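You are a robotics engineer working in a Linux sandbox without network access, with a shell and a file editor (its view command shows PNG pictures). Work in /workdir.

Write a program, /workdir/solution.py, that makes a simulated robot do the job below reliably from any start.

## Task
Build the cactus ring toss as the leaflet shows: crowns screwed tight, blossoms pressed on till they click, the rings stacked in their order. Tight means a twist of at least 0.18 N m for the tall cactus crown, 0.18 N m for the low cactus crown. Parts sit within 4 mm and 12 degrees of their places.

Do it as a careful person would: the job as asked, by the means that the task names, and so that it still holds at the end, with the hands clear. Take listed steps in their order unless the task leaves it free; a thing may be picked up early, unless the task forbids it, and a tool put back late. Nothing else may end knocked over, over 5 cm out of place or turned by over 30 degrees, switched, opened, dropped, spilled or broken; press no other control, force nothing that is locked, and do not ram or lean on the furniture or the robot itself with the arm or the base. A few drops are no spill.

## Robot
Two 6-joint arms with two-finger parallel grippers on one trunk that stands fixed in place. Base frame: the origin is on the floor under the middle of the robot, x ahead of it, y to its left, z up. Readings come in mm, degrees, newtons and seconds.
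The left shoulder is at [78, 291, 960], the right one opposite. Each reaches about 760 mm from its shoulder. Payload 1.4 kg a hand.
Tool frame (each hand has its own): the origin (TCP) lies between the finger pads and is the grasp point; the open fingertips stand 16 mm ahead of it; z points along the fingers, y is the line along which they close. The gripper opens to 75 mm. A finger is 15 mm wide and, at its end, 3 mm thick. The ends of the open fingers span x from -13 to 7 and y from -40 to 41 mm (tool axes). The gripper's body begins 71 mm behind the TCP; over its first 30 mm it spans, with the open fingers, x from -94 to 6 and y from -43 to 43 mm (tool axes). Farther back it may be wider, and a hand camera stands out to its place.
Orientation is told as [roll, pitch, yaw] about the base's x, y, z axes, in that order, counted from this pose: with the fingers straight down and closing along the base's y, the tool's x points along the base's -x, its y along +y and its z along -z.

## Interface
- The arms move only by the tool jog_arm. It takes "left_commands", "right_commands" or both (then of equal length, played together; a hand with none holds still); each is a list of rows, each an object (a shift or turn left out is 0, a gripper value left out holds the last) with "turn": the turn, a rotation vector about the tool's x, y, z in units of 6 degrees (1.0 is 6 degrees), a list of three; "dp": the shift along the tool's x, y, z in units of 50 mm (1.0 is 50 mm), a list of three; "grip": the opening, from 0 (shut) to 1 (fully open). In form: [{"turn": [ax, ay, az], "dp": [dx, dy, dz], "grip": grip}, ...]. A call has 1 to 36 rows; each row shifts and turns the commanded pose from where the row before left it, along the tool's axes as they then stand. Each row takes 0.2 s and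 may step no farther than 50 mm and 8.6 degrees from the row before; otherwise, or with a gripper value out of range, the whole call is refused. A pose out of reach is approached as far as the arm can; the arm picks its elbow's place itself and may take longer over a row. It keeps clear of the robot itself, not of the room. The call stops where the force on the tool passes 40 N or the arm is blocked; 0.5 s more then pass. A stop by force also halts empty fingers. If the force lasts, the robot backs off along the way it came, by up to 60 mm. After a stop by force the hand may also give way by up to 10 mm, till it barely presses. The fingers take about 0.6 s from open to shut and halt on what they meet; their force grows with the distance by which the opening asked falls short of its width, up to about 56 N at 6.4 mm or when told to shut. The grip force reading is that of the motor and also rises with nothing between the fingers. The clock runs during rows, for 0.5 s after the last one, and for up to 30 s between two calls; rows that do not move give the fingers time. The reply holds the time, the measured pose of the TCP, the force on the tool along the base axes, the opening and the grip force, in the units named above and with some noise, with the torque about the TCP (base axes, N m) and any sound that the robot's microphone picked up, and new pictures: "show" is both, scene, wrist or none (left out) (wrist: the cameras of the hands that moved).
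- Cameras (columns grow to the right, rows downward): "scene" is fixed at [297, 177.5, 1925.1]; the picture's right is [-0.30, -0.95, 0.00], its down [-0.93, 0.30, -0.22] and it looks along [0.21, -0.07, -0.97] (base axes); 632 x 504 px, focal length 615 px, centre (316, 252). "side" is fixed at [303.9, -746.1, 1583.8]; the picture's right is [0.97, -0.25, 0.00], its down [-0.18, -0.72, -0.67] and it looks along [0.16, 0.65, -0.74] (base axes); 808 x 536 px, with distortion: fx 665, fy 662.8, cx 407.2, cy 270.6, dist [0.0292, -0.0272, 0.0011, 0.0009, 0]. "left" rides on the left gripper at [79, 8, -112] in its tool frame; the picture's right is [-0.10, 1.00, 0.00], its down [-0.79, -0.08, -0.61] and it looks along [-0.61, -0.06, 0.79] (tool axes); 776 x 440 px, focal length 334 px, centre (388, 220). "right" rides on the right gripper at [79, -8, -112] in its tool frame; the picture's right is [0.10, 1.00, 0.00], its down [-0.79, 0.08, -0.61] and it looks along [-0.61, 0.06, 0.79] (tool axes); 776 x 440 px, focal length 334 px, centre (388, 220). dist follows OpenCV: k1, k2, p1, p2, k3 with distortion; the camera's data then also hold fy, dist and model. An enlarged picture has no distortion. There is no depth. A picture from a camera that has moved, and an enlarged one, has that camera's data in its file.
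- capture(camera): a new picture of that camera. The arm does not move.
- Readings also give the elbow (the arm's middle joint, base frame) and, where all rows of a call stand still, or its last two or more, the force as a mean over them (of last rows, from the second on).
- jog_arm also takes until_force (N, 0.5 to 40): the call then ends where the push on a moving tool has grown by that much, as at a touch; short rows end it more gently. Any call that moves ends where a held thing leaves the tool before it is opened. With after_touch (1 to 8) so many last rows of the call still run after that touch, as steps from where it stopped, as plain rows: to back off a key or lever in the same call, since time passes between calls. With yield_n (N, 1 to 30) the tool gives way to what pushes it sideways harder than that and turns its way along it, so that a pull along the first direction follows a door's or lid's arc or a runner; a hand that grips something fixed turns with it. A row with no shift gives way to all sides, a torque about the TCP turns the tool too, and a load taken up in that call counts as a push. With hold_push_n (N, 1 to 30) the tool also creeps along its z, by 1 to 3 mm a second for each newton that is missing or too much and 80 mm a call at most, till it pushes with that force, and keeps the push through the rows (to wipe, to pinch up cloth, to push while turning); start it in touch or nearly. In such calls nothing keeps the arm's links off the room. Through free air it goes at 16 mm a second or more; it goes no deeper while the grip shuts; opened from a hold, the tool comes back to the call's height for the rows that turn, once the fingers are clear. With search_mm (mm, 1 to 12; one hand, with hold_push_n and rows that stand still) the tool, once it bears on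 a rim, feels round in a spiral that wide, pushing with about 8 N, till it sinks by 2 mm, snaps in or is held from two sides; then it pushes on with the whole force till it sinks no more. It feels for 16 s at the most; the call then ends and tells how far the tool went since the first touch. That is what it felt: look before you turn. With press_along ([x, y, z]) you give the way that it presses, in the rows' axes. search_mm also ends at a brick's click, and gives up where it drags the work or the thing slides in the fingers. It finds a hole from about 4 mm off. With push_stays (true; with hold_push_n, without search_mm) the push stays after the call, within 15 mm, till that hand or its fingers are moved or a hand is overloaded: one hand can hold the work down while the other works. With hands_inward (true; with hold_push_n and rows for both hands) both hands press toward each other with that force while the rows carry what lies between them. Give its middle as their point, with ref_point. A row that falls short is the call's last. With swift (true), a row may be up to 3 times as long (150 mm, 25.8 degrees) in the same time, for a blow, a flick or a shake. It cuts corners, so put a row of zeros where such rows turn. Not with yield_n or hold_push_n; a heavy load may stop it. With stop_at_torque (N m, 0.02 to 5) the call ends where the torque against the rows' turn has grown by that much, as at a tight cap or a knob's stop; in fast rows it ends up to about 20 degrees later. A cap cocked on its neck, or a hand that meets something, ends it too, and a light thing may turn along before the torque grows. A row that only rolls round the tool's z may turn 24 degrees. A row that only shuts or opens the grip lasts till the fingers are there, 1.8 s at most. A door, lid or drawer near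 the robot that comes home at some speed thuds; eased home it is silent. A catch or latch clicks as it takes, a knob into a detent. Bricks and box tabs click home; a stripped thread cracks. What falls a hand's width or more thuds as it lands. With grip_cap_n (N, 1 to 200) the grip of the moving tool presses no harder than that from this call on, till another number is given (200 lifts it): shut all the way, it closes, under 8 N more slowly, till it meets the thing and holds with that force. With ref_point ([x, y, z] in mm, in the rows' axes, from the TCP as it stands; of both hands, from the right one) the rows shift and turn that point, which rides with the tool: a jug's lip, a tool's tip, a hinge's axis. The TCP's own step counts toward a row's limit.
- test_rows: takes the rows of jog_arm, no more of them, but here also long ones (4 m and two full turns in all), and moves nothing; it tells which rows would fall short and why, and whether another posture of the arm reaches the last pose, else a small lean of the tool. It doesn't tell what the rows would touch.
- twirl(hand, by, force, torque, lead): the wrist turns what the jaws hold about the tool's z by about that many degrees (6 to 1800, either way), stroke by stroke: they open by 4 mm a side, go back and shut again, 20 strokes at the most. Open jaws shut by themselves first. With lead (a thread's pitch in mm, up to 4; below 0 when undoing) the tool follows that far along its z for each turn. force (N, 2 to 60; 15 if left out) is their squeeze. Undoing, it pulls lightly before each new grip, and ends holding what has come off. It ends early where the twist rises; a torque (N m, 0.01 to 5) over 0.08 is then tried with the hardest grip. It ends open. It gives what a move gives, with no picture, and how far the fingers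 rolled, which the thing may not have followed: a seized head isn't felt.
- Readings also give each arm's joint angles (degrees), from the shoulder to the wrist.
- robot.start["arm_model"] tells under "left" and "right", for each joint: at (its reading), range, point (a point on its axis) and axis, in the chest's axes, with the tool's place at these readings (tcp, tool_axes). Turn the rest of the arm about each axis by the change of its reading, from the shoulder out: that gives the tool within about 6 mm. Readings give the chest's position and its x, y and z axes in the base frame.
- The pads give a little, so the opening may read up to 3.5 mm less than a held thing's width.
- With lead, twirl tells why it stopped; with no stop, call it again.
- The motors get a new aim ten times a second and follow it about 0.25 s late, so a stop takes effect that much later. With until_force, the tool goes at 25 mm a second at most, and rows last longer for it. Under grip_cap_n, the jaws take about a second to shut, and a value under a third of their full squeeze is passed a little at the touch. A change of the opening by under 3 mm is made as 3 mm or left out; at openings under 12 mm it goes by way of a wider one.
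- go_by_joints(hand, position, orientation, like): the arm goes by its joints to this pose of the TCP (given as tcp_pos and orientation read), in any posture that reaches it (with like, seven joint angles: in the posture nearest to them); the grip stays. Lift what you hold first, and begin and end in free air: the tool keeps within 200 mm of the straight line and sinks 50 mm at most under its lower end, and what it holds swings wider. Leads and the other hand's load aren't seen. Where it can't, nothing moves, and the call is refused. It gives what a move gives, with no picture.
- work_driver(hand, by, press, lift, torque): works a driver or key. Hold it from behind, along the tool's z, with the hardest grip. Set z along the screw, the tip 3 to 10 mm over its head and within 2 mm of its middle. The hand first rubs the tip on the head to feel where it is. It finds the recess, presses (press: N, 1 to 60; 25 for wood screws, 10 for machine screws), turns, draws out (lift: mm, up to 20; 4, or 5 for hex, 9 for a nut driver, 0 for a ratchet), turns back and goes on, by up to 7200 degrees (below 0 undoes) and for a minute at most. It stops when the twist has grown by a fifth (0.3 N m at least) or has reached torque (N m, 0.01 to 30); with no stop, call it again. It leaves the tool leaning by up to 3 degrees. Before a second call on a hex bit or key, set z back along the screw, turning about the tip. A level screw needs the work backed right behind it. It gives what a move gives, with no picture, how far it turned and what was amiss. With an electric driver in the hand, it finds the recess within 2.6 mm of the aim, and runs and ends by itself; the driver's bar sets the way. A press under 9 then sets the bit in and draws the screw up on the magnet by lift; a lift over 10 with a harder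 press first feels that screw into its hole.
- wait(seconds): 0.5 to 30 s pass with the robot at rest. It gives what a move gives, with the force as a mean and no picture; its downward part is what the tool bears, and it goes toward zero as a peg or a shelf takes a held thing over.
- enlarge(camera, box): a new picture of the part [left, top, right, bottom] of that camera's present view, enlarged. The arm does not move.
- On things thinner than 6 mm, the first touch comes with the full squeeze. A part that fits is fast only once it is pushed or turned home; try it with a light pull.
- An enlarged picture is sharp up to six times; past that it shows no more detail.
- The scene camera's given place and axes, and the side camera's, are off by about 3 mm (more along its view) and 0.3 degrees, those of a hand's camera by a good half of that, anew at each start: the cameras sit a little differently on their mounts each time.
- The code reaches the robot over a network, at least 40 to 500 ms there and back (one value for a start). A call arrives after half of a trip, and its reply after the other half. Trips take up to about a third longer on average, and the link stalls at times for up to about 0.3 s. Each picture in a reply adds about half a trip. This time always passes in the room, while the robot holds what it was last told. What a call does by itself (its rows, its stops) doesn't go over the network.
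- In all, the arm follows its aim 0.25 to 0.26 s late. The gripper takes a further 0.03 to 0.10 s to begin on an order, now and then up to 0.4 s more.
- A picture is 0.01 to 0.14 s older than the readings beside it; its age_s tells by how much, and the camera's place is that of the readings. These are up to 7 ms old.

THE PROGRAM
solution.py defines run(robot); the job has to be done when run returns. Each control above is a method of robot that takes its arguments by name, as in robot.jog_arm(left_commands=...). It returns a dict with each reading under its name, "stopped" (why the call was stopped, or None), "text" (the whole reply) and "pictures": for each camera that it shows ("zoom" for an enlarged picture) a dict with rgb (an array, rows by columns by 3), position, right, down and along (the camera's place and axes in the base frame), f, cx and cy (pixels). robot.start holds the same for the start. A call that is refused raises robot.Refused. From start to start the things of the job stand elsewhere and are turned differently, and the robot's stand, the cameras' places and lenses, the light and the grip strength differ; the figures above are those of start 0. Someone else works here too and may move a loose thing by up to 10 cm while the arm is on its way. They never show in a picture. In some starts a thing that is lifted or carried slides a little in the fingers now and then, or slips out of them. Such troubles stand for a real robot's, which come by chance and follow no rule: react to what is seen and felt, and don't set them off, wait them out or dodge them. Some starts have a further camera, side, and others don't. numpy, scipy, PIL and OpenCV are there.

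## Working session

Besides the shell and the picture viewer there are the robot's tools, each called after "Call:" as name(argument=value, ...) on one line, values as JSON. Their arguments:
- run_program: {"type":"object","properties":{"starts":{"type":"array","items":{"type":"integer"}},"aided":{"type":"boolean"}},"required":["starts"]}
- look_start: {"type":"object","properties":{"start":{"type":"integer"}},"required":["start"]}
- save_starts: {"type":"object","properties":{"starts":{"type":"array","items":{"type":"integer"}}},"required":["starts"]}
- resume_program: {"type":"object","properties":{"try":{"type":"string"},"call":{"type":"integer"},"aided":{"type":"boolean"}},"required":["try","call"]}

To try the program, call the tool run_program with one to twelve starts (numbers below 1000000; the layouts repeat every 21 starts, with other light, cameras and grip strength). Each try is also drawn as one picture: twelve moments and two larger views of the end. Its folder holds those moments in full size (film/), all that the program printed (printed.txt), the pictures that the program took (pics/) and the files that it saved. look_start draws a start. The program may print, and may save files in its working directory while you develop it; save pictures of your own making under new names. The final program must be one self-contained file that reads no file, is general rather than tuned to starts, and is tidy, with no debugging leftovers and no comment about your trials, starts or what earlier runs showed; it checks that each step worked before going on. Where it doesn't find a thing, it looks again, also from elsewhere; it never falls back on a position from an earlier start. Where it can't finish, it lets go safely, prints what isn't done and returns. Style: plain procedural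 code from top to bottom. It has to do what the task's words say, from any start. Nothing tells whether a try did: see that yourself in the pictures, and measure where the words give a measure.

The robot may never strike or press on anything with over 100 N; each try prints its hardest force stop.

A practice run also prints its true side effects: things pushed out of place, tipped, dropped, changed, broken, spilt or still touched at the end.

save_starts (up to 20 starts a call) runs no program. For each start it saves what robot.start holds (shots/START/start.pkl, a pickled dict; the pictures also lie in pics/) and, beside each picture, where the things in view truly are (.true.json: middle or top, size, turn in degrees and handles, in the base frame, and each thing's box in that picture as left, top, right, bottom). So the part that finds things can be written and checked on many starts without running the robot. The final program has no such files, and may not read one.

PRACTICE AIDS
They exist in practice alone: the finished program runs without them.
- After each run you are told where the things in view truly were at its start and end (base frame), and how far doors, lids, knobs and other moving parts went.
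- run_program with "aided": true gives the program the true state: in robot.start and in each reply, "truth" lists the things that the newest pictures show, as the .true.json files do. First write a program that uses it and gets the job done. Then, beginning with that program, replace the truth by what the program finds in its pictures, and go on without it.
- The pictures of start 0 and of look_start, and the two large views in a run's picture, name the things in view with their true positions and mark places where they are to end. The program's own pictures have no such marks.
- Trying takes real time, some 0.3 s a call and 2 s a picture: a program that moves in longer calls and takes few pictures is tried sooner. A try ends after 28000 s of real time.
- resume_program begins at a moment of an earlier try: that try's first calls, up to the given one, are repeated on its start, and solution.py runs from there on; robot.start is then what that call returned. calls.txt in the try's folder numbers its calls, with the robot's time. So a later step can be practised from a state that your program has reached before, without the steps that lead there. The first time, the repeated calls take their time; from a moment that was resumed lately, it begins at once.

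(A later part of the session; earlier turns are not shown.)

```bash
cd /workdir; cat src/p3_arms.py
```

```text
# ---------------------------------------------------------------- the arms

LOWEST = np.array([-140, -88, 19, -88, -88, -118])
HIGHEST = np.array([140, 118, 175, 88, 88, 118])
BACKLASH = np.array([0.165, 0, 0, 0, 0.07, 0.05])  # degrees by which a joint trails its motor
LAG = BACKLASH + [0.2, 0.8, 0.45, 0.45, 0.4, 0.25]  # and, with the motor's friction, its command
SAG = np.array([0, 0.05, 0.1, 0, 0, 0])
STIFFNESS = np.array([1.4, 1.4, 1.4, 0.26, 0.175, 0.175])  # N m per degree
UPPER_ARM, FOREARM, CRANK, WRIST, HAND = 264.0, 252.24, 13.76, 74.0, np.array([44, 0, 166.3])
FULL_OPENING = 75.0


def links(q):
    """Upper arm, forearm, wrist and tool, seen from the shoulder, at the joint angles q."""
    upper = turn(Z, q[..., 0]) @ shift([20, 0, 0]) @ turn(Y, q[..., 1])
    fore = upper @ shift([0, 0, UPPER_ARM]) @ turn(Y, q[..., 2] - CRANK)
    wrist = fore @ shift([0, 0, FOREARM]) @ turn(Y, q[..., 3] + CRANK)
    return upper, fore, wrist, wrist @ shift([0, 0, WRIST]) @ turn(X, q[..., 4]) @ turn(Z, q[..., 5]) @ shift(HAND)


def angles(T):
    """Joint angles for a tool pose seen from the shoulder; out of reach gives a straight elbow."""
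    centre = T[..., :3, 3] - T[..., :3, :3] @ HAND
    swing = bearing(centre)
    M = turn(Z, -swing)[..., :3, :3] @ T[..., :3, :3]
    pitch = np.arctan2(M[..., 0, 2], M[..., 2, 2]) % (2 * np.pi)
    out = norm(centre[..., :2], axis=-1) - 20 - WRIST * np.sin(pitch)
    up = centre[..., 2] - WRIST * np.cos(pitch)
    bend = np.arccos(np.clip((out ** 2 + up ** 2 - UPPER_ARM ** 2 - FOREARM ** 2) / (2 * UPPER_ARM * FOREARM), -1, 1))
    lean = np.arctan2(out, up) - np.arctan2(FOREARM * np.sin(bend), UPPER_ARM + FOREARM * np.cos(bend))
    rest = [lean, bend, pitch - lean - bend, -np.arcsin(np.clip(M[..., 1, 2], -1, 1)),
            np.arctan2(M[..., 1, 0], M[..., 1, 1])]
    return np.stack([swing, *np.degrees(rest)], axis=-1) + [0, 0, CRANK, -CRANK, 0, 0]


def flex(q):
    """Degrees by which the arm's own weight bends its joints."""
    upper, fore, pitch = np.moveaxis(np.radians(np.cumsum(q[..., 1:4], -1) - [0, CRANK, 0]), -1, 0)
    aside = np.radians(q[..., 4])
    hand = np.sin(pitch) * (1 + np.cos(aside)) / 2
    elbow = 0.15 * np.sin(fore) + 0.06 * hand
    return np.stack([0 * hand, elbow + 0.28 * np.sin(upper), elbow, 0.7 * hand, 0.8 * np.sin(aside) * np.cos(pitch),
                     0 * hand], -1)


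def frames(arm, q):
    return [arm.drift @ arm.base @ link for link in links(q + arm.offsets + flex(q))]


def tool_at(arm, q):
    return frames(arm, q)[3]


def joints_for(arm, T):
    q = angles(inverse(arm.drift @ arm.base) @ T) - arm.offsets
    return q - flex(q)


def leeway(arm, q):
    """Degrees left to the nearest joint limit."""
    return np.minimum(np.minimum(q - LOWEST, HIGHEST - q).min(-1), q[..., 2] + arm.offsets[2] + 0.2 - LOWEST[2])


def read_pose(reply, name):
    T = shift(reply[name + '_tcp_pos'])
    T[:3, :3] = Rotation.from_euler('xyz', reply[name + '_orientation'], degrees=True).as_matrix()
    return T @ DOWN


def new_arm(name, side):
    start = world.robot.start
    shoulder = shift([60, 300 * side, 960])
    q = angles(inverse(shoulder) @ read_pose(start, name))
    mount = inverse(read_pose(start, name)) @ camera_pose(start['pictures'][name])
    return Record(name=name, side=side, shoulder=shoulder, base=shoulder, drift=np.eye(4), offsets=np.zeros(6),
                  given_mount=mount, mount=mount, q=q, goal=q, command=q, opening=start[name + '_opening'],
                  held=None, grasp=None, calibrated=False)


def other(arm):
    return world.arms[arm is world.arms[0]]


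# ---------------------------------------------------------------- keeping clear

# Balls that fill the hand: x, y, z, radius. A finger's y counts from its inner face.
FINGER = np.array([[-3, 1.5, 13, 1.5], [5, 1.5, 13, 1.5], [4, 3, 3, 3.5], [-4, 3, 3, 3.5], [-12, 3, 3, 3.5],
                   [2, 5, -11, 5.5], [-10, 5, -11, 5.5], [-23, 4, -11, 4.5], [0, 7.5, -27, 8], [-18, 7.5, -27, 8],
                   [-36, 6, -27, 6.5], [-4, 11, -45, 11], [-26, 11, -45, 11], [-50, 9, -44, 9], [-70, 8, -52, 8],
                   [-86, 11, -58, 11], [-5, 20, -60, 11], [-32, 20, -60, 11], [-60, 20, -60, 11], [-86, 24, -58, 9]])
PALM = np.array([[x, y, -73, 13] for x in (-6, -44, -82) for y in (-31, 0, 31)]
                + [[-44, 0, z, 31] for z in (-100, -135, -170)]
                + [[x, 4, -119, 7] for x in (0, 20, 40, 60)] + [[82, 8, -117, 17]])
LIMBS = (np.array([[0, 0, 90, 45], [0, 0, 170, 45], [0, 0, 264, 58]]),
         np.array([[0, 0, 70, 50], [0, 0, 135, 45], [0, 0, 195, 40], [0, 0, 252, 40]]),
         np.array([[0, 0, 35, 38], [-48, 0, 74, 34], [-75, 0, 74, 34]]))


def hand_balls(tools, opening, side):
    """Centres (one set for each tool pose) and radii of balls that fill a hand."""
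    finger = FINGER[:, :3] + np.outer(np.broadcast_to(opening, len(tools)) / 2, [0, 1, 0])[:, None]
    groups = finger, finger * [1, -1, 1], PALM[:, :3] * [1, side, 1]
    return np.concatenate([placed(tools, g) for g in groups], axis=1), np.r_[FINGER[:, 3], FINGER[:, 3], PALM[:, 3]]


def balls(arm, q, opening, load=True):
    """Centres (one set for each row of q) and radii of balls that fill the arm and what it holds."""
    chain = frames(arm, q)
    groups = [(placed(frame, limb[:, :3]), limb[:, 3]) for frame, limb in zip(chain, LIMBS)]
    groups.append(hand_balls(chain[3], opening, arm.side))
    if arm.held and load:
        groups.append((placed(chain[3] @ arm.grasp, arm.held.kind.sparse), np.full(40, 2)))
    return np.concatenate([g[0] for g in groups], axis=1), np.concatenate([g[1] for g in groups])


def headroom(points, radii):
    """For each set of balls, the room over the table. The fingertips may come very near to it."""
    return ((points[..., 2] - world.table - 1 - radii) * np.where(radii < 4, 3, 1)).min(-1)


def box_distance(x, y, z, half):
    return corner(corner(np.abs(x) - half[0], np.abs(y) - half[1]), np.abs(z) - half[2])


def room(points, radii, things, enough=30.0):
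    """For each set of balls, the least distance to these things, as far as it is less than enough."""
    flat, sizes = points.reshape(-1, 3), np.tile(radii, len(points))
    x, y, z = flat.T.copy()
    least = np.full(len(flat), enough)
    for thing in things:
        middle, half = middle_of(thing), np.abs(thing.T[:3, :3]) @ thing.kind.half + enough
        near = np.flatnonzero(np.abs(y - middle[1]) - sizes < half[1])
        near = near[np.maximum(np.abs(x[near] - middle[0]) - half[0], z[near] - middle[2] - half[2]) < sizes[near]]
        if len(near):
            distance = thing.kind.solid(*local(thing.T, flat[near]).T.copy()) - sizes[near]
            least[near] = np.minimum(least[near], distance)
    return least.reshape(len(points), -1).min(1)


def clearance(arm, q, opening, things=None, load=True, partner=None, enough=30.0):
    """For each row of q, the distance to the nearest obstacle. partner: postures of the other arm to avoid."""
    points, radii = balls(arm, q, opening, load)
    beam = local(arm.base @ shift([-2, -300 * arm.side, -92]), points[:, 4:])
    beam = box_distance(*np.moveaxis(beam, -1, 0), [123, 420, 26]) - radii[4:] - 6
    # Behind the board the room may overhang the table, so nothing high goes there.
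    back = world.back[0] - 0.09 * np.abs(points[..., 1] - world.back[1])
    overhang = corner(back - points[..., 0], world.table + 345 - points[..., 2])
    least = np.minimum(np.minimum((overhang - radii).min(1), beam.min(1)), headroom(points, radii))
    things = [t for t in (world.things if things is None else things) if t is not arm.held]
    least = np.minimum(least, room(points, radii, things + world.fences, enough))
    if partner is not None:
        theirs, sizes = balls(other(arm), partner, other(arm).opening)
        for centre, size in zip(theirs[:, sizes > 8].reshape(-1, 3), np.tile(sizes[sizes > 8], len(theirs))):
            least = np.minimum(least, (norm(points - centre, axis=-1) - radii).min(1) - size - 25)
    return least


# ---------------------------------------------------------------- moving

def follow_motors(arm, pose):
    """Where the joints have been drawn to, now that the motors stand as for this pose of the tool."""
    motors = angles(inverse(arm.shoulder) @ pose)
    arm.q = np.clip(arm.q, motors - BACKLASH, motors + BACKLASH)


def take_readings(reply):
    world.reply = reply
    for arm in world.arms:
        follow_motors(arm, read_pose(reply, arm.name))
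        arm.opening = reply[arm.name + '_opening']


def rows_to(arm, commands):
    """The rows that take the arm's command through these joint angles."""
    rows = []
    for command in commands:
        step = gap(links(command)[3], links(arm.command)[3])
        pieces = int(max(norm(step[:3]) / 46, norm(step[3:]) / 7.8)) + 1
        poses = links(np.linspace(arm.command, command, pieces + 1))[3]
        for move in inverse(poses[:-1]) @ poses[1:]:
            rows.append({'dp': (move[:3, 3] / 50).tolist(),
                         'turn': (Rotation.from_matrix(move[:3, :3]).as_rotvec(degrees=True) / 6).tolist()})
        arm.command = command
    return rows


def rows_along(arm, path, extra=0):
    """Rows for a path of joint angles, each joint led by as much as its friction holds it back."""
    path = np.vstack([arm.goal, path])
    lead = LAG * np.tanh(np.diff(path, axis=0) / 0.02) - SAG
    for arm.goal in path:
        arm.q = np.clip(arm.q, arm.goal - 0.7, arm.goal + 0.7)
    return rows_to(arm, np.clip(path[1:] + lead + extra, LOWEST + 0.5, HIGHEST - 0.5))


def play(arm, rows, **options):
    for first in range(0, len(rows), 36):
        take_readings(world.robot.jog_arm(**{arm.name + '_commands': rows[first:first + 36]}, **options))
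        if world.reply['stopped']:
            arm.goal = arm.command = arm.q
            raise Trouble(world.reply['stopped'])


def eased(count):
    share = np.arange(1, count + 1) / count
    return share - 0.7 * np.sin(2 * np.pi * share) / (2 * np.pi)


def straight(arm, T, speed):
    """Joint angles along the straight way from the arm's goal to T, at about that many mm a second."""
    start = tool_at(arm, arm.goal)
    step = gap(T, start)
    count = int(max(norm(step[:3]), 4 * norm(step[3:])) / (0.2 * speed)) + 1
    path = joints_for(arm, np.array([nudged(start, step * share) for share in eased(count)]))
    if leeway(arm, path).min() < min(0, leeway(arm, arm.goal)):
        raise Trouble('a pose is out of reach')
    return path


def glide(arm, T, speed=60):
    play(arm, rows_along(arm, straight(arm, T, speed)))


def settle(arm, tolerance=0.7):
    """In free air, work off what the joints still lack of their goal."""
    for _ in range(4):
        step = gap(tool_at(arm, arm.goal), tool_at(arm, arm.q))
        if norm(step[:3]) < tolerance and norm(step[3:]) < 0.6:
            break
        lack = arm.goal - arm.q
        way = np.sign(lack) * (np.abs(lack) > 0.06)
        lead = np.maximum(way * (arm.command - arm.goal + 0.8 * lack), way * (0.85 * way * LAG - SAG))
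        play(arm, rows_to(arm, [np.where(way, arm.goal + way * np.minimum(lead, LAG + 1.5), arm.command)]))


def set_fingers(arm, opening, **options):
    play(arm, [{'grip': min(opening / FULL_OPENING, 1.0)}], **options)


def route(arm, goal):
    """Joint angles, from the arm's present goal on, between which the way to this goal is free."""
    ends = np.array([arm.goal, goal])
    tools = tool_at(arm, ends)
    partner = other(arm).q[None]
    at_ends = clearance(arm, ends, arm.opening, partner=partner)
    inward = -heading(ends[:, 0])
    vias = [shift(inward[i] * back + [0, 0, up]) @ tools[i] for i in (0, 1)
            for up, back in ((50, 0), (110, 0), (190, 0), (40, 70), (110, 80), (190, 90), (0, -70), (130, -70))]
    vias += [tool(arm.shoulder[:3, 3] + heading(a) * out + [0, 0, up], a, 30)
             for a in arm.side * np.array([-50, -15, 25, 60]) for out, up in ((300, 70), (400, 40))]
    vias = joints_for(arm, np.array(vias))
    vias = vias[leeway(arm, vias) > 2]
    nodes = np.vstack([ends, vias[clearance(arm, vias, arm.opening, partner=partner) > 3]])

    def length(a, b):
        return norm((nodes[a] - nodes[b]) * [9, 8, 6, 4, 3, 2])

    def free(a, b):
        path = np.linspace(nodes[a], nodes[b], int(length(a, b) / 12) + 3)
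        tips = tool_at(arm, path)[:, None, :3, 3]
        away = norm(tips - tools[:, :3, 3], axis=-1)
        height = np.minimum((tools[:, 2, 3] - 12 + 0.6 * norm((tips - tools[:, :3, 3])[..., :2], axis=-1)).min(1),
                            world.table + 110)
        margin = np.minimum((np.minimum(at_ends, 8) - 2 + 0.1 * away).min(1), 14 if arm.calibrated else 28)
        return (tips[:, 0, 2] > height).all() and (clearance(arm, path, arm.opening, partner=partner) > margin).all()

    queue, done = [(0.0, 0.0, [0])], set()
    while queue:
        _, cost, way = heapq.heappop(queue)
        if way[-1] not in done and (len(way) == 1 or free(*way[-2:])):
            if way[-1] == 1:
                return nodes[way]
            done.add(way[-1])
            for i in set(range(len(nodes))) - done:
                so_far = cost + length(way[-1], i) + 60
                heapq.heappush(queue, (so_far + length(i, 1), so_far, way + [i]))
    raise Trouble('no free way for the %s arm' % arm.name)


def travel(arm, goal):
    """Go to these joint angles by a free way."""
    if np.abs(goal - arm.goal).max() < 0.05:
        return
    way, path = route(arm, goal), []
    for a, b in zip(way, way[1:]):
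        steps = np.array([gap(B, A) for poses in [links(np.linspace(a, b, 9))[3]] for A, B in zip(poses, poses[1:])])
        count = int(8 * max(norm(steps[:, :3], axis=1).max() / 28, norm(steps[:, 3:], axis=1).max() / 5.5)) + 2
        path.append(a + np.outer(eased(count), b - a))
    play(arm, rows_along(arm, np.vstack(path)))
    if norm(gap(tool_at(arm, arm.goal), tool_at(arm, arm.q))[:3]) > 15:
        arm.goal = arm.command = arm.q
        raise Trouble('the %s arm did not get where it was sent' % arm.name)


def park(arm):
    travel(arm, angles(inverse(arm.shoulder) @ tool([215, 550 * arm.side, 1030], 55 * arm.side, 10)))
```

```bash
cd /workdir; cat src/p4_look.py src/p5_plan.py
```

```text
# ---------------------------------------------------------------- looking

SIGHT = np.array([-0.34, 0, 0.94])  # the middle of what a hand camera sees past the fingers, in tool axes


def hide_arms(view, skip=None):
    """Blank out whatever the arms cover in a picture."""
    mask = np.zeros(view.labels.shape, np.uint8)
    for arm in world.arms:
        centres, radii = balls(arm, arm.q[None], arm.opening, load=False)
        if arm is not skip:
            paint(mask, view, centres[0], radii + (3 if arm.calibrated else 15))
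            continue
        for side in (1, -1):
            wedge = np.array([[7, 0, 16], [-6, 0, 16], [7, 4, 16], [7, 25, -52], [-94, 0, -50], [7, 0, -60]])
            wedge = (wedge + [0, arm.opening / 2, 0]) * [1, side, 1]
            xy = pixels(view, placed(view.eye.T @ inverse(arm.mount), wedge)).astype(np.int32)
            cv2.fillConvexPoly(mask, cv2.convexHull(xy), 1)
        mask[int(view.centre[1] + 0.3 * view.f):] = 1
    view.labels[(cv2.dilate(mask, square(9)) > 0) & np.isin(view.labels, (TABLE, WHITE))] = OTHER
    return view


def scene_view(point=None):
    """A picture from the scene camera, enlarged around the point if one is given."""
    if point is None:
        picture = world.robot.capture(camera='scene')['pictures']['scene']
    else:
        size = np.array(world.overview.labels.shape[::-1])
        part = size * min(0.5, 300 * world.overview.f / norm(point - world.scene_eye.T[:3, 3]) / size[0])
        start = np.clip(pixels(world.overview, point[None])[0] - part / 2, 0, size - part)
        box = [int(v) for v in (*start, *(start + part))]
        picture = world.robot.enlarge(camera='scene', box=box)['pictures']['zoom']
    return hide_arms(new_view(picture, 'scene', world.scene_eye))


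def hand_view(arm):
    picture = world.robot.capture(camera=arm.name)['pictures'][arm.name]
    follow_motors(arm, camera_pose(picture) @ inverse(arm.given_mount))
    eye = posed(inverse(arm.drift) @ tool_at(arm, arm.q) @ arm.mount, CALIBRATED if arm.calibrated else UNCALIBRATED)
    view = hide_arms(new_view(picture, arm.name, eye), skip=arm)
    view.q = arm.q
    return view


def trust_eye(arm, view):
    """From now on reckon the hand's place from where the fit has put its camera."""
    arm.drift = view.eye.T @ inverse(view.eye.expected)


def in_picture(view, point, border=0.0):
    size = np.array(view.labels.shape[::-1])
    return (np.abs(pixels(view, point[None])[0] / size - 0.5) < 0.5 - border).all()


def viewpoint(arm, target, yaw, tilt, distance, partner=None, spread_yaw=60):
    """Free joint angles from which the hand's camera sees the target, as near to the wish as may be."""
    turns, tips, steps = combinations(np.linspace(-spread_yaw, spread_yaw, 9), np.arange(-20, 31, 10), [0, 60, 130, 220])
    poses = tool([0, 0, 0], yaw + turns, tilt + tips - 20)
    sight = poses[:, :3, :3] @ SIGHT
    eyes = target - (distance + steps)[:, None] * sight
    q = joints_for(arm, shift(eyes - poses[:, :3, :3] @ arm.mount[:3, 3]) @ poses)
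    cost = np.abs(turns) / 25 + np.abs(tips) / 15 + steps / 90
    usable = np.flatnonzero((leeway(arm, q) > 5) & (poses[:, 2, 2] < -0.3))
    if len(usable):
        free = clearance(arm, q[usable], FULL_OPENING, enough=60.0,
                         partner=other(arm).q[None] if partner is None else partner)
        lines = target - sight[usable, None] * np.arange(45, distance - 40, 8.0)[:, None]
        cost[usable] += 3 * (room(lines, np.zeros(lines.shape[1]), world.things) < 12)
        usable = usable[free > (25 if arm.calibrated else 50)]
    if not len(usable):
        raise Trouble('no place to look from')
    return q[usable[cost[usable].argmin()]]


def bring_round(view):
    """Turn a camera whose direction is known only roughly till the map falls on the right colours."""
    points = np.vstack([placed(t.T, t.kind.probes[::2 if t.kind.colour == WOOD else 15]) for t in world.things])
    colours = np.concatenate([[t.kind.colour] * len(t.kind.probes[::2 if t.kind.colour == WOOD else 15])
                              for t in world.things])
    grid = np.arange(-9, 9.1, 1.5)
    turns = Rotation.from_rotvec(np.column_stack(combinations(grid, grid, grid[2:-2:2])), degrees=True).as_matrix()
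    p = local(view.eye.T, points) @ turns
    xy = view.centre + view.f * p[..., :2] / np.maximum(p[..., 2:], 1)
    scores = np.zeros(len(turns))
    for colour in set(colours) - {WHITE}:
        merit = (view.labels == colour) - 0.4 * (view.labels == TABLE)
        scores += sample(cv2.GaussianBlur(merit.astype(np.float32), (0, 0), 4), xy[:, colours == colour]).sum(1)
    view.eye.T[:3, :3] = view.eye.T[:3, :3] @ turns[scores.argmax()]


def fit_arm(arm, views):
    """Find the joint offsets, the shoulder's place and the camera's seat that explain these views."""
    def adopt(x):
        arm.offsets, arm.base, arm.mount = x[:6], nudged(arm.shoulder, np.r_[x[6:11], 0]), nudged(arm.given_mount, x[11:])

    def misfit(x):
        adopt(x)
        eyes = tool_at(arm, np.array([v.q for v in views])) @ arm.mount
        misses = np.array([w @ gap(eye, v.eye.T) for w, eye, v in zip(whiten, eyes, views)])
        return np.r_[(misses / np.sqrt(1 + norm(misses, axis=1, keepdims=True) / 4)).ravel(), x / leeways]

    leeways = np.array([2.5] * 6 + [15, 8, 8, 0.4, 1] + [1.8] * 3 + [0.2] * 3)
    slack = np.diag([0.15] * 3 + [0.003] * 3)
    whiten = [np.linalg.cholesky(inverse(inverse(v.eye.firmness) + slack)).T for v in views]
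    adopt(least_squares(misfit, np.zeros(17), x_scale=leeways).x)
    arm.calibrated = True
    for view in views:
        view.eye.T = tool_at(arm, view.q) @ arm.mount
        view.eye.expected, view.eye.play = view.eye.T.copy(), CALIBRATED


def face_board(views):
    """The board's outline is the same both ways round; its posts tell which way it lies."""
    posts = np.array([[x, 0, z] for x, top in ((TALL_POST, 130), (MID_POST, 84)) for z in range(40, top, 5)])
    ways = [world.board.T, world.board.T @ turn(Z, 180)]
    shown = [np.concatenate([seen_labels(v, placed(T, posts)) for v in views]) for T in ways]
    world.board.T = ways[np.argmax([np.sum(s == WOOD) - 2 * np.isin(s, (TABLE, WHITE)).sum() for s in shown])]
    world.board.expected = world.board.T.copy()


def find_leaflet(views):
    """Box in the broad patch behind the board where no camera has seen the bare table."""
    centre = world.board.T[:3, 3]
    x, y = np.meshgrid(np.arange(70, 250, 4.0), np.arange(-520, 520, 4.0), indexing='ij')
    points = centre + np.stack([x, y, 0 * x], -1)
    labels = np.array([seen_labels(view, points) for view in views])
    paper, bare = (labels == WHITE).sum(0), (labels == TABLE).sum(0)
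    covered = cv2.morphologyEx((paper > 1.5 * bare).astype(np.uint8), cv2.MORPH_CLOSE, square(9))
    covered = cv2.morphologyEx(covered, cv2.MORPH_OPEN, np.ones((7, 21), np.uint8))
    _, patches, boxes, _ = cv2.connectedComponentsWithStats(covered)
    lean, front, middle, half = 0.0, 85.0, 0.0, 220.0
    if len(boxes) > 1:
        patch = patches == 1 + boxes[1:, 4].argmax()
        across = np.flatnonzero(patch.any(0))
        side, edge = y[0, across], x[patch.argmax(0)[across], 0]
        lean = np.median((edge[len(edge) // 2:][:len(edge) // 2] - edge[:len(edge) // 2]) / (4 * (len(edge) // 2)))
        front = np.percentile(edge - lean * side, 30)
        foot = side[edge - lean * side < front + 14]
        middle, half = (foot.min() + foot.max()) / 2, np.ptp(foot) / 2 + 6

    def shape(a, b, c):
        return box_distance(a - 0.15 * c - 110, b, c - 150, [114, half, 150])

    T = shift(centre + [front + lean * middle, middle, 0]) @ turn(Z, -np.degrees(np.arctan(lean)))
    box = Record(solid=shape, middle=np.array([130, 0, 150]), half=np.array([140, half, 150]))
    world.fences = [new_thing(box, T, FIXED)]


def review(views, keep=(), least=0.7):
    """Fit the map to fresh views, and strike from it what they don't bear out."""
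    things = [t for t in world.things if all(t is not arm.held for arm in world.arms)]
    for thing in things:
        thing.expected[:2, 3] = thing.T[:2, 3]
    fit(views, things, (3, 1.5, 0.8, 0.5))
    for thing in things:
        score, shown = agreement(best_views(views, thing), thing)
        if not thing.carrier and shown > 0.5 and thing not in keep:
            thing.score = score
            if score < (least if thing.kind.colour == GREEN else 0.5):
                world.things.remove(thing)


def survey():
    """With the arms aside, bring the map up to date from the scene camera. Gives the views taken."""
    for arm in world.arms:
        park(arm)
    world.overview = scene_view()
    views = [world.overview]
    review(views, keep=[t for t in world.things if t.kind.colour != WOOD and agreement(views, t)[0] > 0.45])
    discover(views, [WOOD])
    for colour in PART_COLOURS:
        if colour == GREEN or not any(t.kind.colour == colour for t in world.things):
            for seed in blobs(world.overview, colour):
                if not any(in_picture(view, seed, 0.17) for view in views[:-1]):
                    views.insert(0, scene_view(seed))
    discover(views)
    return views


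def look_about(arm):
    """Hand pictures of the arm's half of the table from many postures."""
    views = []
    for x, y, yaw, tilt, distance in ((-110, 380, 45, 35, 320), (60, 330, 5, 55, 400), (-170, 200, 0, 22, 330),
                                      (0, 60, -20, 60, 330), (-20, 170, -85, 42, 330), (-190, -40, -75, 38, 320),
                                      (0, 150, 25, 45, 330)):
        target = world.board.T[:3, 3] + [x, y * arm.side, 0]
        try:
            travel(arm, viewpoint(arm, target, yaw * arm.side, tilt, distance))
        except Trouble:
            continue
        views.append(hand_view(arm))
    park(arm)
    return views


def get_bearings():
    """Map the table and learn how the arms and their cameras really stand."""
    above = survey()
    if world.board is None:
        raise Trouble('the board is not to be seen')
    world.board.play = np.array([30, 30, 100, 0.05, 0.05, 30])
    fit(above, [world.board], eyes=False)
    rise = world.board.T[2, 3] - world.table
    world.table += rise
    world.board.play, world.board.expected = LEVEL, world.board.T.copy()
    for thing in world.things:
        thing.expected[2, 3] += rise * (thing is not world.board)
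    fit(above, world.things, eyes=False)
    world.back = world.board.T[:2, 3] + [70, 0]
    world.fences = [new_thing(world.board.kind, world.board.T @ turn(Z, 180), FIXED)]
    own = [look_about(arm) for arm in world.arms]
    views = own[0] + own[1]
    for view in views:
        bring_round(view)
        fit([view], [new_thing(t.kind, t.T, FIXED) for t in world.things], (12, 8, 6, 4, 3, 2, 1.5, 1))
    face_board(views)
    for arm, its in zip(world.arms, own):
        fit_arm(arm, its)
    world.scene_eye.play = np.array([3, 3, 4, 0.3, 0.3, 0.3])
    for last in (False, True):
        find_leaflet(above[-1:] + views)
        review(above + views, least=0.85 if last else 0.75)
        discover(above + views, (WOOD,) + PART_COLOURS)
        for view in views:
            view.eye.play = UNCALIBRATED
        fit(above + views, world.things, (3, 2, 1, 0.6, 0.5))
        for arm, its in zip(world.arms, own):
            fit_arm(arm, its)
    world.scene_eye.expected, world.scene_eye.play = world.scene_eye.T.copy(), FIXED


def set_up(robot):
    world.__dict__.update(robot=robot, things=[], board=None, fences=[], tints={}, reply=robot.start)
    world.arms = [new_arm('left', 1), new_arm('right', -1)]
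    world.table = world.arms[0].shoulder[2, 3] - 240
    world.back = np.array([520.0, 0.0])
    world.scene_eye = posed(camera_pose(robot.start['pictures']['scene']), FIXED)


# ---------------------------------------------------------------- planning grasps

REGRASP = 1.5  # what each taking or leaving of a part counts for, beside its strain
HOVER = 18  # height over a post's top at which a part arrives


def gape(widths, goals=False):
    """How far the fingers stand apart beside a part: less so at its goal, where room is short."""
    return np.minimum(widths + np.where(goals, 10, 16), FULL_OPENING)


def backed(T, share=1.0):
    """The tool drawn back and up from a grasp, to where its camera looks at the part."""
    return raised(T @ shift([0, 0, -30 * share]), 35 * share)


def passage(tools, widths, rises, goals):
    """Tool poses and openings on the way to and from grasps: four with the fingers apart, three with the part."""
    poses = [backed(tools, share) for share in (0, 0.2, 0.5, 1)] + [raised(tools, rises * s) for s in (0.3, 0.65, 1)]
    return np.concatenate(poses), np.concatenate([gape(widths, goals)] * 4 + [widths] * 3)


def strain(arm, poses):
    """How awkward these tool poses are for the arm; infinite where it can't take them."""
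    q = joints_for(arm, poses)
    margin = leeway(arm, q)
    return np.where(margin > 1, 5 / np.maximum(margin, 1) + (q[..., 4] / 70) ** 2 + (q[..., 5] / 130) ** 2, np.inf)


def options_at(what, places, others=(), rise=50, cost=0, goal=False):
    """Every arm and grip that could hold this kind of part at these places, which differ by level moves only."""
    tools = places[0] @ what.grips
    grips = np.flatnonzero(tools[:, 2, 2] < (0.05 if goal else -0.3))
    outmost = placed(tools[grips], np.array([[82, 0, -117], [5, 0, 13]]))[..., 2] - [17, 1.5]
    grips = grips[outmost.min(1) > world.table + 2]
    costs = np.array([[strain(arm, place @ what.grips[grips]) for place in places] for arm in world.arms])
    costs += REGRASP + cost + what.drawbacks[grips] / 2 + 2 * np.maximum(tools[grips, 2, 2] + 0.6, 0)
    costs += (0.5 if goal else 5) * tools[grips, 2, 1] ** 2
    reached = np.flatnonzero((costs < np.inf).any((0, 1)))
    for batch in np.array_split(reached, len(reached) // 60 + 1) if len(reached) else []:
        points, radii = hand_balls(*passage(tools[grips[batch]], what.widths[grips[batch]], rise, goal), 0)
        own = room(points[:4 * len(batch)], radii, [new_thing(what, places[0], FIXED)], 4.0).reshape(4, -1).min(0)
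        free = np.minimum(room(points, radii, others, 4.0), headroom(points, radii)).reshape(7, -1).min(0)
        costs[..., batch] += np.where((own > 1.5) & (free > 3), (4 - own) / 2, np.inf)
    hand, place, grip = np.nonzero(costs < np.inf)
    return Record(places=places, rises=np.full(len(places), rise), goals=np.full(len(places), goal),
                  hand=hand, place=place, grip=grips[grip], cost=costs[hand, place, grip])


def crowding(arm, part, poses, openings):
    """How tight each passage is for the whole arm; infinite where it doesn't fit."""
    q = joints_for(arm, poses)
    least = clearance(arm, q, openings, [t for t in world.things if t is not part], load=False, enough=10.0)
    least = np.where(leeway(arm, q) > 1, least, 0).reshape(7, -1).min(0)
    return np.where(least > 3, np.maximum(10 - least, 0) / 4, np.inf)


def cheapest_way(part, groups):
    """The first move of the cheapest chain of grasps from the first group's place to a goal, or None.

    Places and grasps are the nodes of a graph. Its edges are tried for room only as they come into question.
    """
    places, rises, goals, hand, grip, cost = (np.concatenate([getattr(g, name) for g in groups])
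                                              for name in ('places', 'rises', 'goals', 'hand', 'grip', 'cost'))
    firsts = np.cumsum([0] + [len(g.places) for g in groups])
    place = np.concatenate([g.place + first for g, first in zip(groups, firsts)])
    grasp = len(places) + 2 * grip + hand
    size, tried = len(places) + 2 * len(part.kind.grips), np.zeros(len(cost), bool)
    for _ in range(150):
        live = cost < np.inf
        graph = csr_matrix((cost[live], (place[live], grasp[live])), shape=(size, size))
        since = dijkstra(graph, False, 0)
        until, onward, _ = dijkstra(graph, False, np.flatnonzero(goals), True, min_only=True)
        if until[0] == np.inf:
            return None
        chain = [0]
        while onward[chain[-1]] >= 0:
            chain.append(onward[chain[-1]])
        used = np.isin(place, chain) & np.isin(grasp, chain)
        if tried[used].all():
            index, which = divmod(chain[1] - len(places), 2)
            return Record(cost=until[0], arm=world.arms[which], part=part, grip=part.kind.grips[index],
                          width=part.kind.widths[index], to=places[chain[2]], final=goals[chain[2]])
        through = cost + np.minimum(since[place] + until[grasp], since[grasp] + until[place])
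        ends = (place == 0) | goals[place]
        batch = np.argsort(np.where(tried, np.inf, through - 9 * used - ends))[:80]
        for which, arm in enumerate(world.arms):
            edges = batch[(hand[batch] == which) & ~tried[batch]]
            if len(edges):
                at, by = place[edges], grip[edges]
                way = passage(places[at] @ part.kind.grips[by], part.kind.widths[by], rises[at], goals[at])
                cost[edges] += crowding(arm, part, *way)
        tried[batch] = True
    return None


def free_spots(what):
    """A few places on the table, among the things, with room to set such a part down."""
    x, y = combinations(np.arange(200, 800, 20.0), np.arange(-500, 500, 20.0))
    points = np.column_stack([x, y, np.full(len(x), world.table + 8)])
    points = points[[cv2.pointPolygonTest(world.field, (a, b), True) > 10 for a, b in points[:, :2]]]
    space = room(points[:, None], np.array([what.radius]), world.things + world.fences, 50.0)
    reach = np.array([norm((points - arm.base[:3, 3])[:, :2], axis=1) for arm in world.arms])
    worth = space - 0.2 * np.abs(reach.min(0) - 440) - 0.1 * np.maximum(reach.max(0) - 600, 0)
    spots = []
    for point in points[space > 5][np.argsort(-worth[space > 5])]:
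        if len(spots) < 6 and all(norm(point - spot) > 80 for spot in spots):
            spots.append(point)
    return np.array(spots).reshape(-1, 3) - [0, 0, 8]


def stages(what):
    """Where such a part can be set down for a new grasp: one group of options for each way it can lie."""
    spots, groups = free_spots(what), []
    spot, yaw = combinations(np.arange(len(spots)), np.arange(0, 360, 24))
    for rest in what.rests[:3] if len(spots) else []:
        centred = shift(-placed(rest, what.middle[None])[0] * [1, 1, 0]) @ rest
        groups.append(options_at(what, shift(spots[spot]) @ turn(Z, yaw) @ centred))
    return groups


def goal_options(step):
    """Where a step's part may be let go: in any turn that fits, at its seat or somewhat above it."""
    seats = world.board.T @ shift([step.post, 0, step.height]) @ turn(Z, step.turns)
    near = [t for t in world.things if t is world.board or t.carrier] if len(seats) == 1 else []
    return [options_at(step.kind, raised(seats, drop), near, step.entry + HOVER - step.height - drop, drop / 20, True)
            for drop in step.drops]


def start_options(part):
    return options_at(part.kind, part.T[None], [t for t in world.things + world.fences if t is not part])


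def plan(step, parts):
    """The next move towards getting one of these parts to the step's seat, or None."""
    def best(groups):
        ways = [cheapest_way(part, [start] + groups) for part, start in starts if len(start.cost)]
        return min((way for way in ways if way), key=lambda way: way.cost, default=None)

    starts, goals = [(part, start_options(part)) for part in parts], goal_options(step)
    direct = best(goals)
    return direct if direct and direct.cost < 8 else best(goals + stages(step.kind)) or direct


def leaflet_steps():
    """The leaflet's order. Heights count from the board's foot: the part's seat, and the top that it must pass."""
    def step(name, post, height, entry, turns=np.arange(0, 360, 15), drops=(0,)):
        return Record(kind=KINDS[name], post=post, height=height, entry=entry, turns=np.array(turns), drops=drops)

    quarters = [0, 90, 180, 270]
    return [step('long trunk', TALL_POST, 24, 150, quarters, (1, 12, 25, 45)),
            step('long trunk', MID_POST, 24, 102, quarters, (1, 12, 25)),
            step('cactus arm', TALL_POST, 64, 150, [180], (1, 15, 35)),
            step('cactus arm', MID_POST, 64, 102, [0], (1,)),
            step('short trunk', TALL_POST, 90, 150, quarters, (1, 12, 25)),
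            step('cactus arm', TALL_POST, 112, 150, [0], (1,)),
            step('tall crown', TALL_POST, 138, 150, drops=(3.5,)),
            step('low crown', MID_POST, 90, 102, drops=(3.5,)),
            step('pink blossom', TALL_POST, 196, 203),
            step('yellow blossom', MID_POST, 124, 131),
            step('barrel', PEG, 24, 45)] + [
        step(name + ' ring', PEG, 24 + 11 * i, 88, drops=(2, 9, 18))
        for i, name in enumerate(('red', 'orange', 'white', 'blue'))]
```

```bash
cd /workdir; cat tmp/pl.py; cat src/dev.py; cat build.sh; cat tmp/rep.py; cat src/draw.py; cat src/replay.py
```

```text
exec(open('tmp/loose.py').read())
W={**pickle.load(open('tmp/W0.pkl','rb')),**pickle.load(open('tmp/W1.pkl','rb'))}
def setw(s):
    st=pickle.load(open(f'shots/{s}/start.pkl','rb')); set_up(Fake(st)); T,F,half=W[s]
    world.things=[new_thing(KINDS[n],P,RESTING) for n,P in T]; world.board=[t for t in world.things if t.kind.name=='board'][0]; world.back=world.board.T[:2,3]+[70,0]
    if half<200: F=shift(world.board.T[:3,3]+[115,0,0]); half=218
    world.fences=[new_thing(Record(solid=lambda a,b,c:box_distance(a-.15*c-110,b,c-150,[114, half, 150]),middle=np.array([130,0,150]),half=np.array([140,half,150])),F,FIXED)]
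    world.field=cv2.convexHull(np.vstack([placed(t.T,t.kind.sparse)[:,:2] for t in world.things]).astype('f4'))
def desc(w):
    T=w.to@w.grip; return '%s%.0f'%(w.arm.name[0],np.degrees(np.arccos(-T[2,2])))
if __name__=='__main__':
  for s in map(int,sys.argv[1:]):
    setw(s); out=[]; t0=time.time()
    for k,step in enumerate(leaflet_steps()):
        parts=[t for t in loose_parts() if t.kind is step.kind]; o=''
        for _ in range(4):
            w=plan(step,parts)
            if w is None:
                part=parts[0]; ng=sum(len(g.cost) for g in goal_options(step)); npk=len(start_options(part).cost)
                d=min(norm((middle_of(part)-a.base[:3,3])[:2]) for a in world.arms)
                o+='NO(g%d,p%d,%.0f)'%(ng,npk,d); break
            part=w.part; o+=desc(w)
            if w.final: o+='/%.0f'%w.cost+('v%.0f'%(w.to[2,3]-720-step.height) if w.to[2,3]-720-step.height>4 else ''); break
            o+='>'; part.T=w.to; parts=[part]
        part.T=world.board.T@shift([step.post,0,step.height])@turn(Z,step.turns[0]); part.carrier=world.board; out.append(o)
    print(s,'%.0f'%world.board.T[0,3],' '.join(out[:2]),'|A',' '.join(out[2:6]),'|C',' '.join(out[6:8]),'|B',' '.join(out[8:10]),'|',' '.join(out[10:]),'%.0fs'%(time.time()-t0),flush=True)


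# ---- dev recorder
import builtins as _b, pickle as _pk, os as _os, time as _time, traceback as _tb
_run = run
class _Rec:
    def __init__(s, robot):
        s.r = robot; s.Refused = robot.Refused; s.start = robot.start; s.f = open('rec.pkl', 'wb'); s.n = 0; s.put('start', {}, robot.start)
    def put(s, name, kw, r):
        c = dict(r)
        if c.get('pictures'):
            c['pictures'] = {k: {**p, 'rgb': cv2.imencode('.png', p['rgb'], [cv2.IMWRITE_PNG_COMPRESSION, 1])[1]} for k, p in c['pictures'].items()}
        _pk.dump((name, kw, c), s.f); s.f.flush()
    def __getattr__(s, name):
        def call(**kw):
            s.n += 1
            try: r = getattr(s.r, name)(**kw)
            except s.Refused as e:
                s.put(name, kw, {'refused': str(e)}); raise
            s.put(name, kw, r); return r
        return call
def print(*a):
    with open('log.txt', 'a') as f: _b.print('[%d t%.0f c%.0f]' % (world.robot.n, world.reply['t'], _time.process_time()), *a, file=f)
def run(robot):
    np.set_printoptions(precision=1, suppress=True, linewidth=200)
    try: _run(_Rec(robot))
    except Exception:
        print(_tb.format_exc()); _b.print(_tb.format_exc()[-300:])
    _b.print(open('log.txt').read().strip().split('\n')[-1][:200])
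#!/bin/bash
# usage: build.sh [tail.py]   (dev build with recorder);  build.sh final
cd /workdir
if [ "$1" = final ]; then cat src/p[0-9]*.py > solution.py; else cat src/p[0-9]*.py $1 src/dev.py > solution.py; fi
python -m py_compile solution.py && wc -l solution.py
def edit(f,*pairs):
    s=open('/workdir/src/'+f).read()
    for a,b in zip(pairs[::2],pairs[1::2]):
        assert s.count(a)==1,(s.count(a),a); s=s.replace(a,b)
    open('/workdir/src/'+f,'w').write(s)
def swap(f,name,new):
    import re
    s=open('/workdir/src/'+f).read(); a=s.index('def '+name+'('); m=re.search(r'\n\n\n',s[a:]); b=a+m.start()+1 if m else len(s)
    open('/workdir/src/'+f,'w').write(s[:a]+new.lstrip('\n')+s[b:])
PAL=np.array([[0,0,0],[120,100,140],[0,160,0],[0,255,160],[100,170,200],[0,255,255],[0,130,255],[0,0,255],[255,100,255],[255,60,0],[255,255,255]],np.uint8)
def draw(V,things,lab=False,up=1):
    im=PAL[V.labels] if lab else V.rgb[:,:,::-1].copy()
    im=cv2.resize(im,None,fx=up,fy=up,interpolation=cv2.INTER_LINEAR)
    for t in things:
        P=placed(t.T,t.kind.skin); N=slope(t.kind.shape,t.kind.skin)@t.T[:3,:3].T
        d=P-V.eye.T[:3,3]; d/=norm(d,axis=1)[:,None]
        if (local(V.eye.T,P)[:,2]<20).any(): continue
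        xy=(pixels(V,P)+.5)*up-.5; lo=np.maximum(xy.min(0)-3,0).astype(int); hi=np.minimum(xy.max(0)+4,im.shape[1::-1]).astype(int)
        if (hi-lo<3).any(): continue
        st=2 if (hi-lo).prod()>40000 else 1
        g=np.stack(np.meshgrid(np.arange(lo[0],hi[0],st),np.arange(lo[1],hi[1],st)),-1)
        m=(graze(t,V.eye.T[:3,3],rays(V,(g.reshape(-1,2)+.5)/up-.5))[0]<0).reshape(g.shape[:2]).astype('u1')
        for c in cv2.findContours(m,cv2.RETR_LIST,cv2.CHAIN_APPROX_NONE)[0]:
            for x,y in c[::2,0]*st+lo: im[y,x]=(0,0,255) if t.kind.colour!=RED else (255,255,0)
        cv2.putText(im,'%s%.0f'%(t.kind.name[:2]+t.kind.name.split()[-1][0],t.score*100)+('L' if t.play is LEANING else ''),(int(lo[0]),int(lo[1])),0,.38,(0,255,255),1)
    return im
def sheet(ims,cols,f='/workdir/tmp/a.png'):
    H=max(i.shape[0] for i in ims); W=max(i.shape[1] for i in ims)
    ims=[cv2.copyMakeBorder(i,0,H-i.shape[0],0,W-i.shape[1],0) for i in ims]
    while len(ims)%cols: ims.append(0*ims[0])
    cv2.imwrite(f,np.vstack([np.hstack(ims[i:i+cols]) for i in range(0,len(ims),cols)]))
import pickle,sys,glob,time,numpy as np,cv2
np.set_printoptions(precision=1,suppress=True,linewidth=220)
def load(d):
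    f=open(glob.glob(f'/workdir/runs/{d}/rec.pkl')[0],'rb'); out=[]
    while True:
        try: out.append(pickle.load(f))
        except Exception: return out
def unpack(r):
    r=dict(r)
    if r.get('pictures'): r['pictures']={k:{**p,'rgb':cv2.imdecode(p['rgb'],1)} for k,p in r['pictures'].items()}
    return r
class End(BaseException): pass
class Replay:
    class Refused(Exception): pass
    def __init__(s,d,stop=None): s.L=load(d); s.start=unpack(s.L[0][2]); s.n=0; s.stop=stop or len(s.L)-1
    def __getattr__(s,name):
        def call(**kw):
            if s.n>=s.stop: raise End('stop at %d'%s.n)
            s.n+=1
            if s.L[s.n][0]!=name: raise End('diverged at %d: %s vs %s'%(s.n,name,s.L[s.n][0]))
            if 'refused' in s.L[s.n][2]: raise s.Refused(s.L[s.n][2]['refused'])
            return unpack(s.L[s.n][2])
        return call
def code(): return ''.join(open(f).read() for f in sorted(glob.glob('/workdir/src/p[0-9]*.py')))
```

View /workdir/start0/pics/000_scene.png

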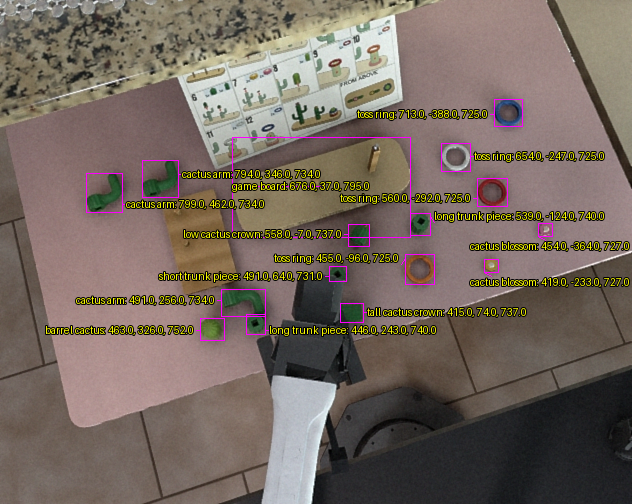

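```bash
cd /workdir; cat tmp/loose.py; cat tmp/r2.py; cat tmp/mkw.py; ls runs; ls shots; cat src/t_cal.py
```

```text
import sys; sys.path[:0]=['src','tmp']; from replay import *; from lay import things as truth
exec(code()); exec(open('src/draw.py').read())
src=open('tmp/tf.py').read(); exec(src[src.index('class Fake'):src.index("if __name__")])
class Loose(Fake):
    def __init__(s,d):
        L=load(d); Fake.__init__(s,unpack(L[0][2])); s.cap={}; s.zoom=[]; s.n=0
        for n,kw,r in L[1:]:
            if n=='capture': s.cap.setdefault(kw['camera'],[]).append(r)
            if n=='enlarge': s.zoom.append((np.array(kw['box']),r))
    def capture(s,camera):
        c=s.cap[camera]; return unpack(c.pop(0) if len(c)>1 else c[0])
    def enlarge(s,camera,box): return unpack(min(s.zoom,key=lambda z:norm(z[0]-box))[1])
ALL=[]
_h=hand_view; _s=scene_view
def hand_view(a): v=_h(a); ALL.append(v); return v
def scene_view(p=None): v=_s(p); ALL.append(v); return v
NAMES={'game board':'board','long trunk piece':'long trunk','short trunk piece':'short trunk','cactus arm':'cactus arm','barrel cactus':'barrel','tall cactus crown':'tall crown','low cactus crown':'low crown','toss ring':'ring','cactus blossom':'blossom'}
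def check(s,verbose=False):
    tr=truth(s%21); parts=[t for t in world.things if t.kind.colour!=WOOD]; M=np.array([middle_of(t) for t in parts]); C=np.array([u['centre'] for u in tr])
    near=lambda M:norm(M[:,None,:2]-C[None,:,:2],axis=2).argmin(1)
    off=np.median(M-C[near(M)],axis=0); j=near(M-off); bad=[]
    good=np.array([NAMES.get(tr[k]['name'],'?') in t.kind.name and 'arm' not in t.kind.name and 'crown' not in t.kind.name for t,k in zip(parts,j)])
    A=M[good]-M[good].mean(0); B=C[j][good]-C[j][good].mean(0)
    sc=(A[:,:2]**2).sum()**.5/(B[:,:2]**2).sum()**.5; rot=np.degrees(np.arctan2((B[:,0]*A[:,1]-B[:,1]*A[:,0]).sum(),(A*B)[:,:2].sum()))
    for t,k,m in zip(parts,j,M):
        if NAMES.get(tr[k]['name'],'?') not in t.kind.name or norm(m-off-C[k])>14: bad.append('%s(%.2f)!=%s'%(t.kind.name,t.score,tr[k]['name']))
        if verbose: print('%-14s %.2f'%(t.kind.name,t.score),m,tr[k]['name'],m-off-C[k])
    miss=[u['name'] for k,u in enumerate(tr) if k not in j and u['name'] in NAMES and 'board' not in u['name']]
    b=[u for u in tr if 'board' in u['name']][0]
    print(s,'off',off,'scale %.4f rot %.2f'%(sc,rot),'yaw %.1f'%wrapped(bearing(world.board.T[:3,0])-b['yaw']),'n',len(parts),'dups',len(j)-len(set(j)),'rack',sum(t.kind.name=='rack' for t in world.things),bad,'MISS',miss,'low',[(t.kind.name,round(t.score,2)) for t in world.things if t.score<.85])
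def crops(t,views,n=6,size=200):
    out=[]
    for v in sorted(views,key=lambda v:-agreement([v],t)[1]*v.f/norm(middle_of(t)-v.eye.T[:3,3]))[:n]:
        c=pixels(v,middle_of(t)[None])[0]; k=size/(110*v.f/norm(middle_of(t)-v.eye.T[:3,3])); M=np.array([[k,0,size/2-k*c[0]],[0,k,size/2-k*c[1]]])
        w=Record(**v.__dict__); w.rgb=cv2.warpAffine(v.rgb,M,(size,size)); w.f=v.f*k; w.centre=k*v.centre+M[:,2]; out.append(draw(w,[x for x in world.things if x.kind.colour!=WOOD]))
    return out
exec(open('tmp/loose.py').read())
ims=[]
for s in map(int,sys.argv[2:]):
    ALL.clear(); R=Loose('017_start%d'%s); set_up(R); t0=time.time()
    try: get_bearings()
    except (End,Trouble) as e: print('END',e)
    else:
        check(s)
        for arm in world.arms: print('   ',arm.offsets, gap(arm.base, arm.shoulder), gap(arm.mount, arm.given_mount),'%.0fs'%(time.time()-t0))
        for t in world.things:
            if t.kind.colour==GREEN and (t.score<.88): ims+=crops(t,ALL); print(t.kind.name,t.score,agreement(ALL,t),middle_of(t))
if ims: sheet(ims,6,'tmp/%s.png'%sys.argv[1])
# worlds for offline planning: truth for upright things, vision for the rest
exec(open('tmp/loose.py').read())
W={}
for s in range(int(sys.argv[1]),20,2):
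    st=pickle.load(open(f'shots/{s}/start.pkl','rb')); set_up(Fake(st)); v=new_view(st['pictures']['scene'],'scene',world.scene_eye)
    tr=[u for u in truth(s) if u['name'] in NAMES]; rng=np.random.default_rng(s); out=[]; rings=['red','orange','white','blue']; bl=['pink','yellow']
    for u in tr:
        n=NAMES[u['name']]
        if n in('cactus arm','tall crown','low crown'): continue
        n=rings.pop()+' ring' if n=='ring' else bl.pop()+' blossom' if n=='blossom' else n
        world.things.append(new_thing(KINDS[n],shift([*u['centre'][:2],720])@turn(Z,u['yaw']),FIXED))
        if n=='board': world.board=world.things[-1]
    world.scene_eye.play=UNCALIBRATED; fit([v],[t for t in world.things if t.kind.colour in (WOOD,GREEN,LIME)],(8,6,4,3,2,1,1))
    discover([v],[WOOD])
    for u in tr:
        n=NAMES[u['name']]
        if n in('cactus arm','tall crown','low crown'):
            c=np.array(u['centre'],float); t=identify([v],v,c,[KINDS[n]])
            if not t or t.score<.6 or norm(middle_of(t)-c)>14:
                R=turn(Z,rng.uniform(0,360))@KINDS[n].rests[rng.integers(2) if 'arm' in n else 0]; t=new_thing(KINDS[n],shift([*(c-placed(R,KINDS[n].middle[None])[0])[:2],ground_under(c)])@R,RESTING); t.score=0
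            world.things.append(t)
    b=world.board.T[:3,3]; world.tints={}; find_leaflet([v]); f=world.fences[0]
    W[s]=([(t.kind.name,t.T) for t in world.things],f.T,f.kind.radius-150)
    print(s,len(world.things),[t.kind.name for t in world.things if t.score==0],(f.T[:3,3]-b)[:2],f.kind.radius-150)
pickle.dump(W,open('tmp/W%s.pkl'%sys.argv[1],'wb'))
002_start1
003_start1
004_start16
004_start9
005_start14
005_start15
005_start19
005_start2
005_start5
005_start8
006_start1
007_start1
008_start1
008_start10
008_start3
009_start1
009_start10
009_start3
010_start1
011_start1
011_start10
011_start3
012_start1
012_start10
012_start3
013_start1
014_start1
015_start1
016_start10
017_start0
017_start14
017_start15
017_start16
017_start17
017_start2
017_start3
017_start4
017_start5
017_start6
018_start3
0
1
10
11
12
13
14
15
16
17
18
19
2
3
4
5
6
7
8
9
def run(robot):
    set_up(robot)
    get_bearings()
    for arm in world.arms: print(arm.name, arm.offsets, gap(arm.base, arm.shoulder), gap(arm.mount, arm.given_mount))
    print(world.table, ' '.join('%s:%.2f'%(t.kind.name.replace(' ','')[:7],t.score) for t in world.things))
```

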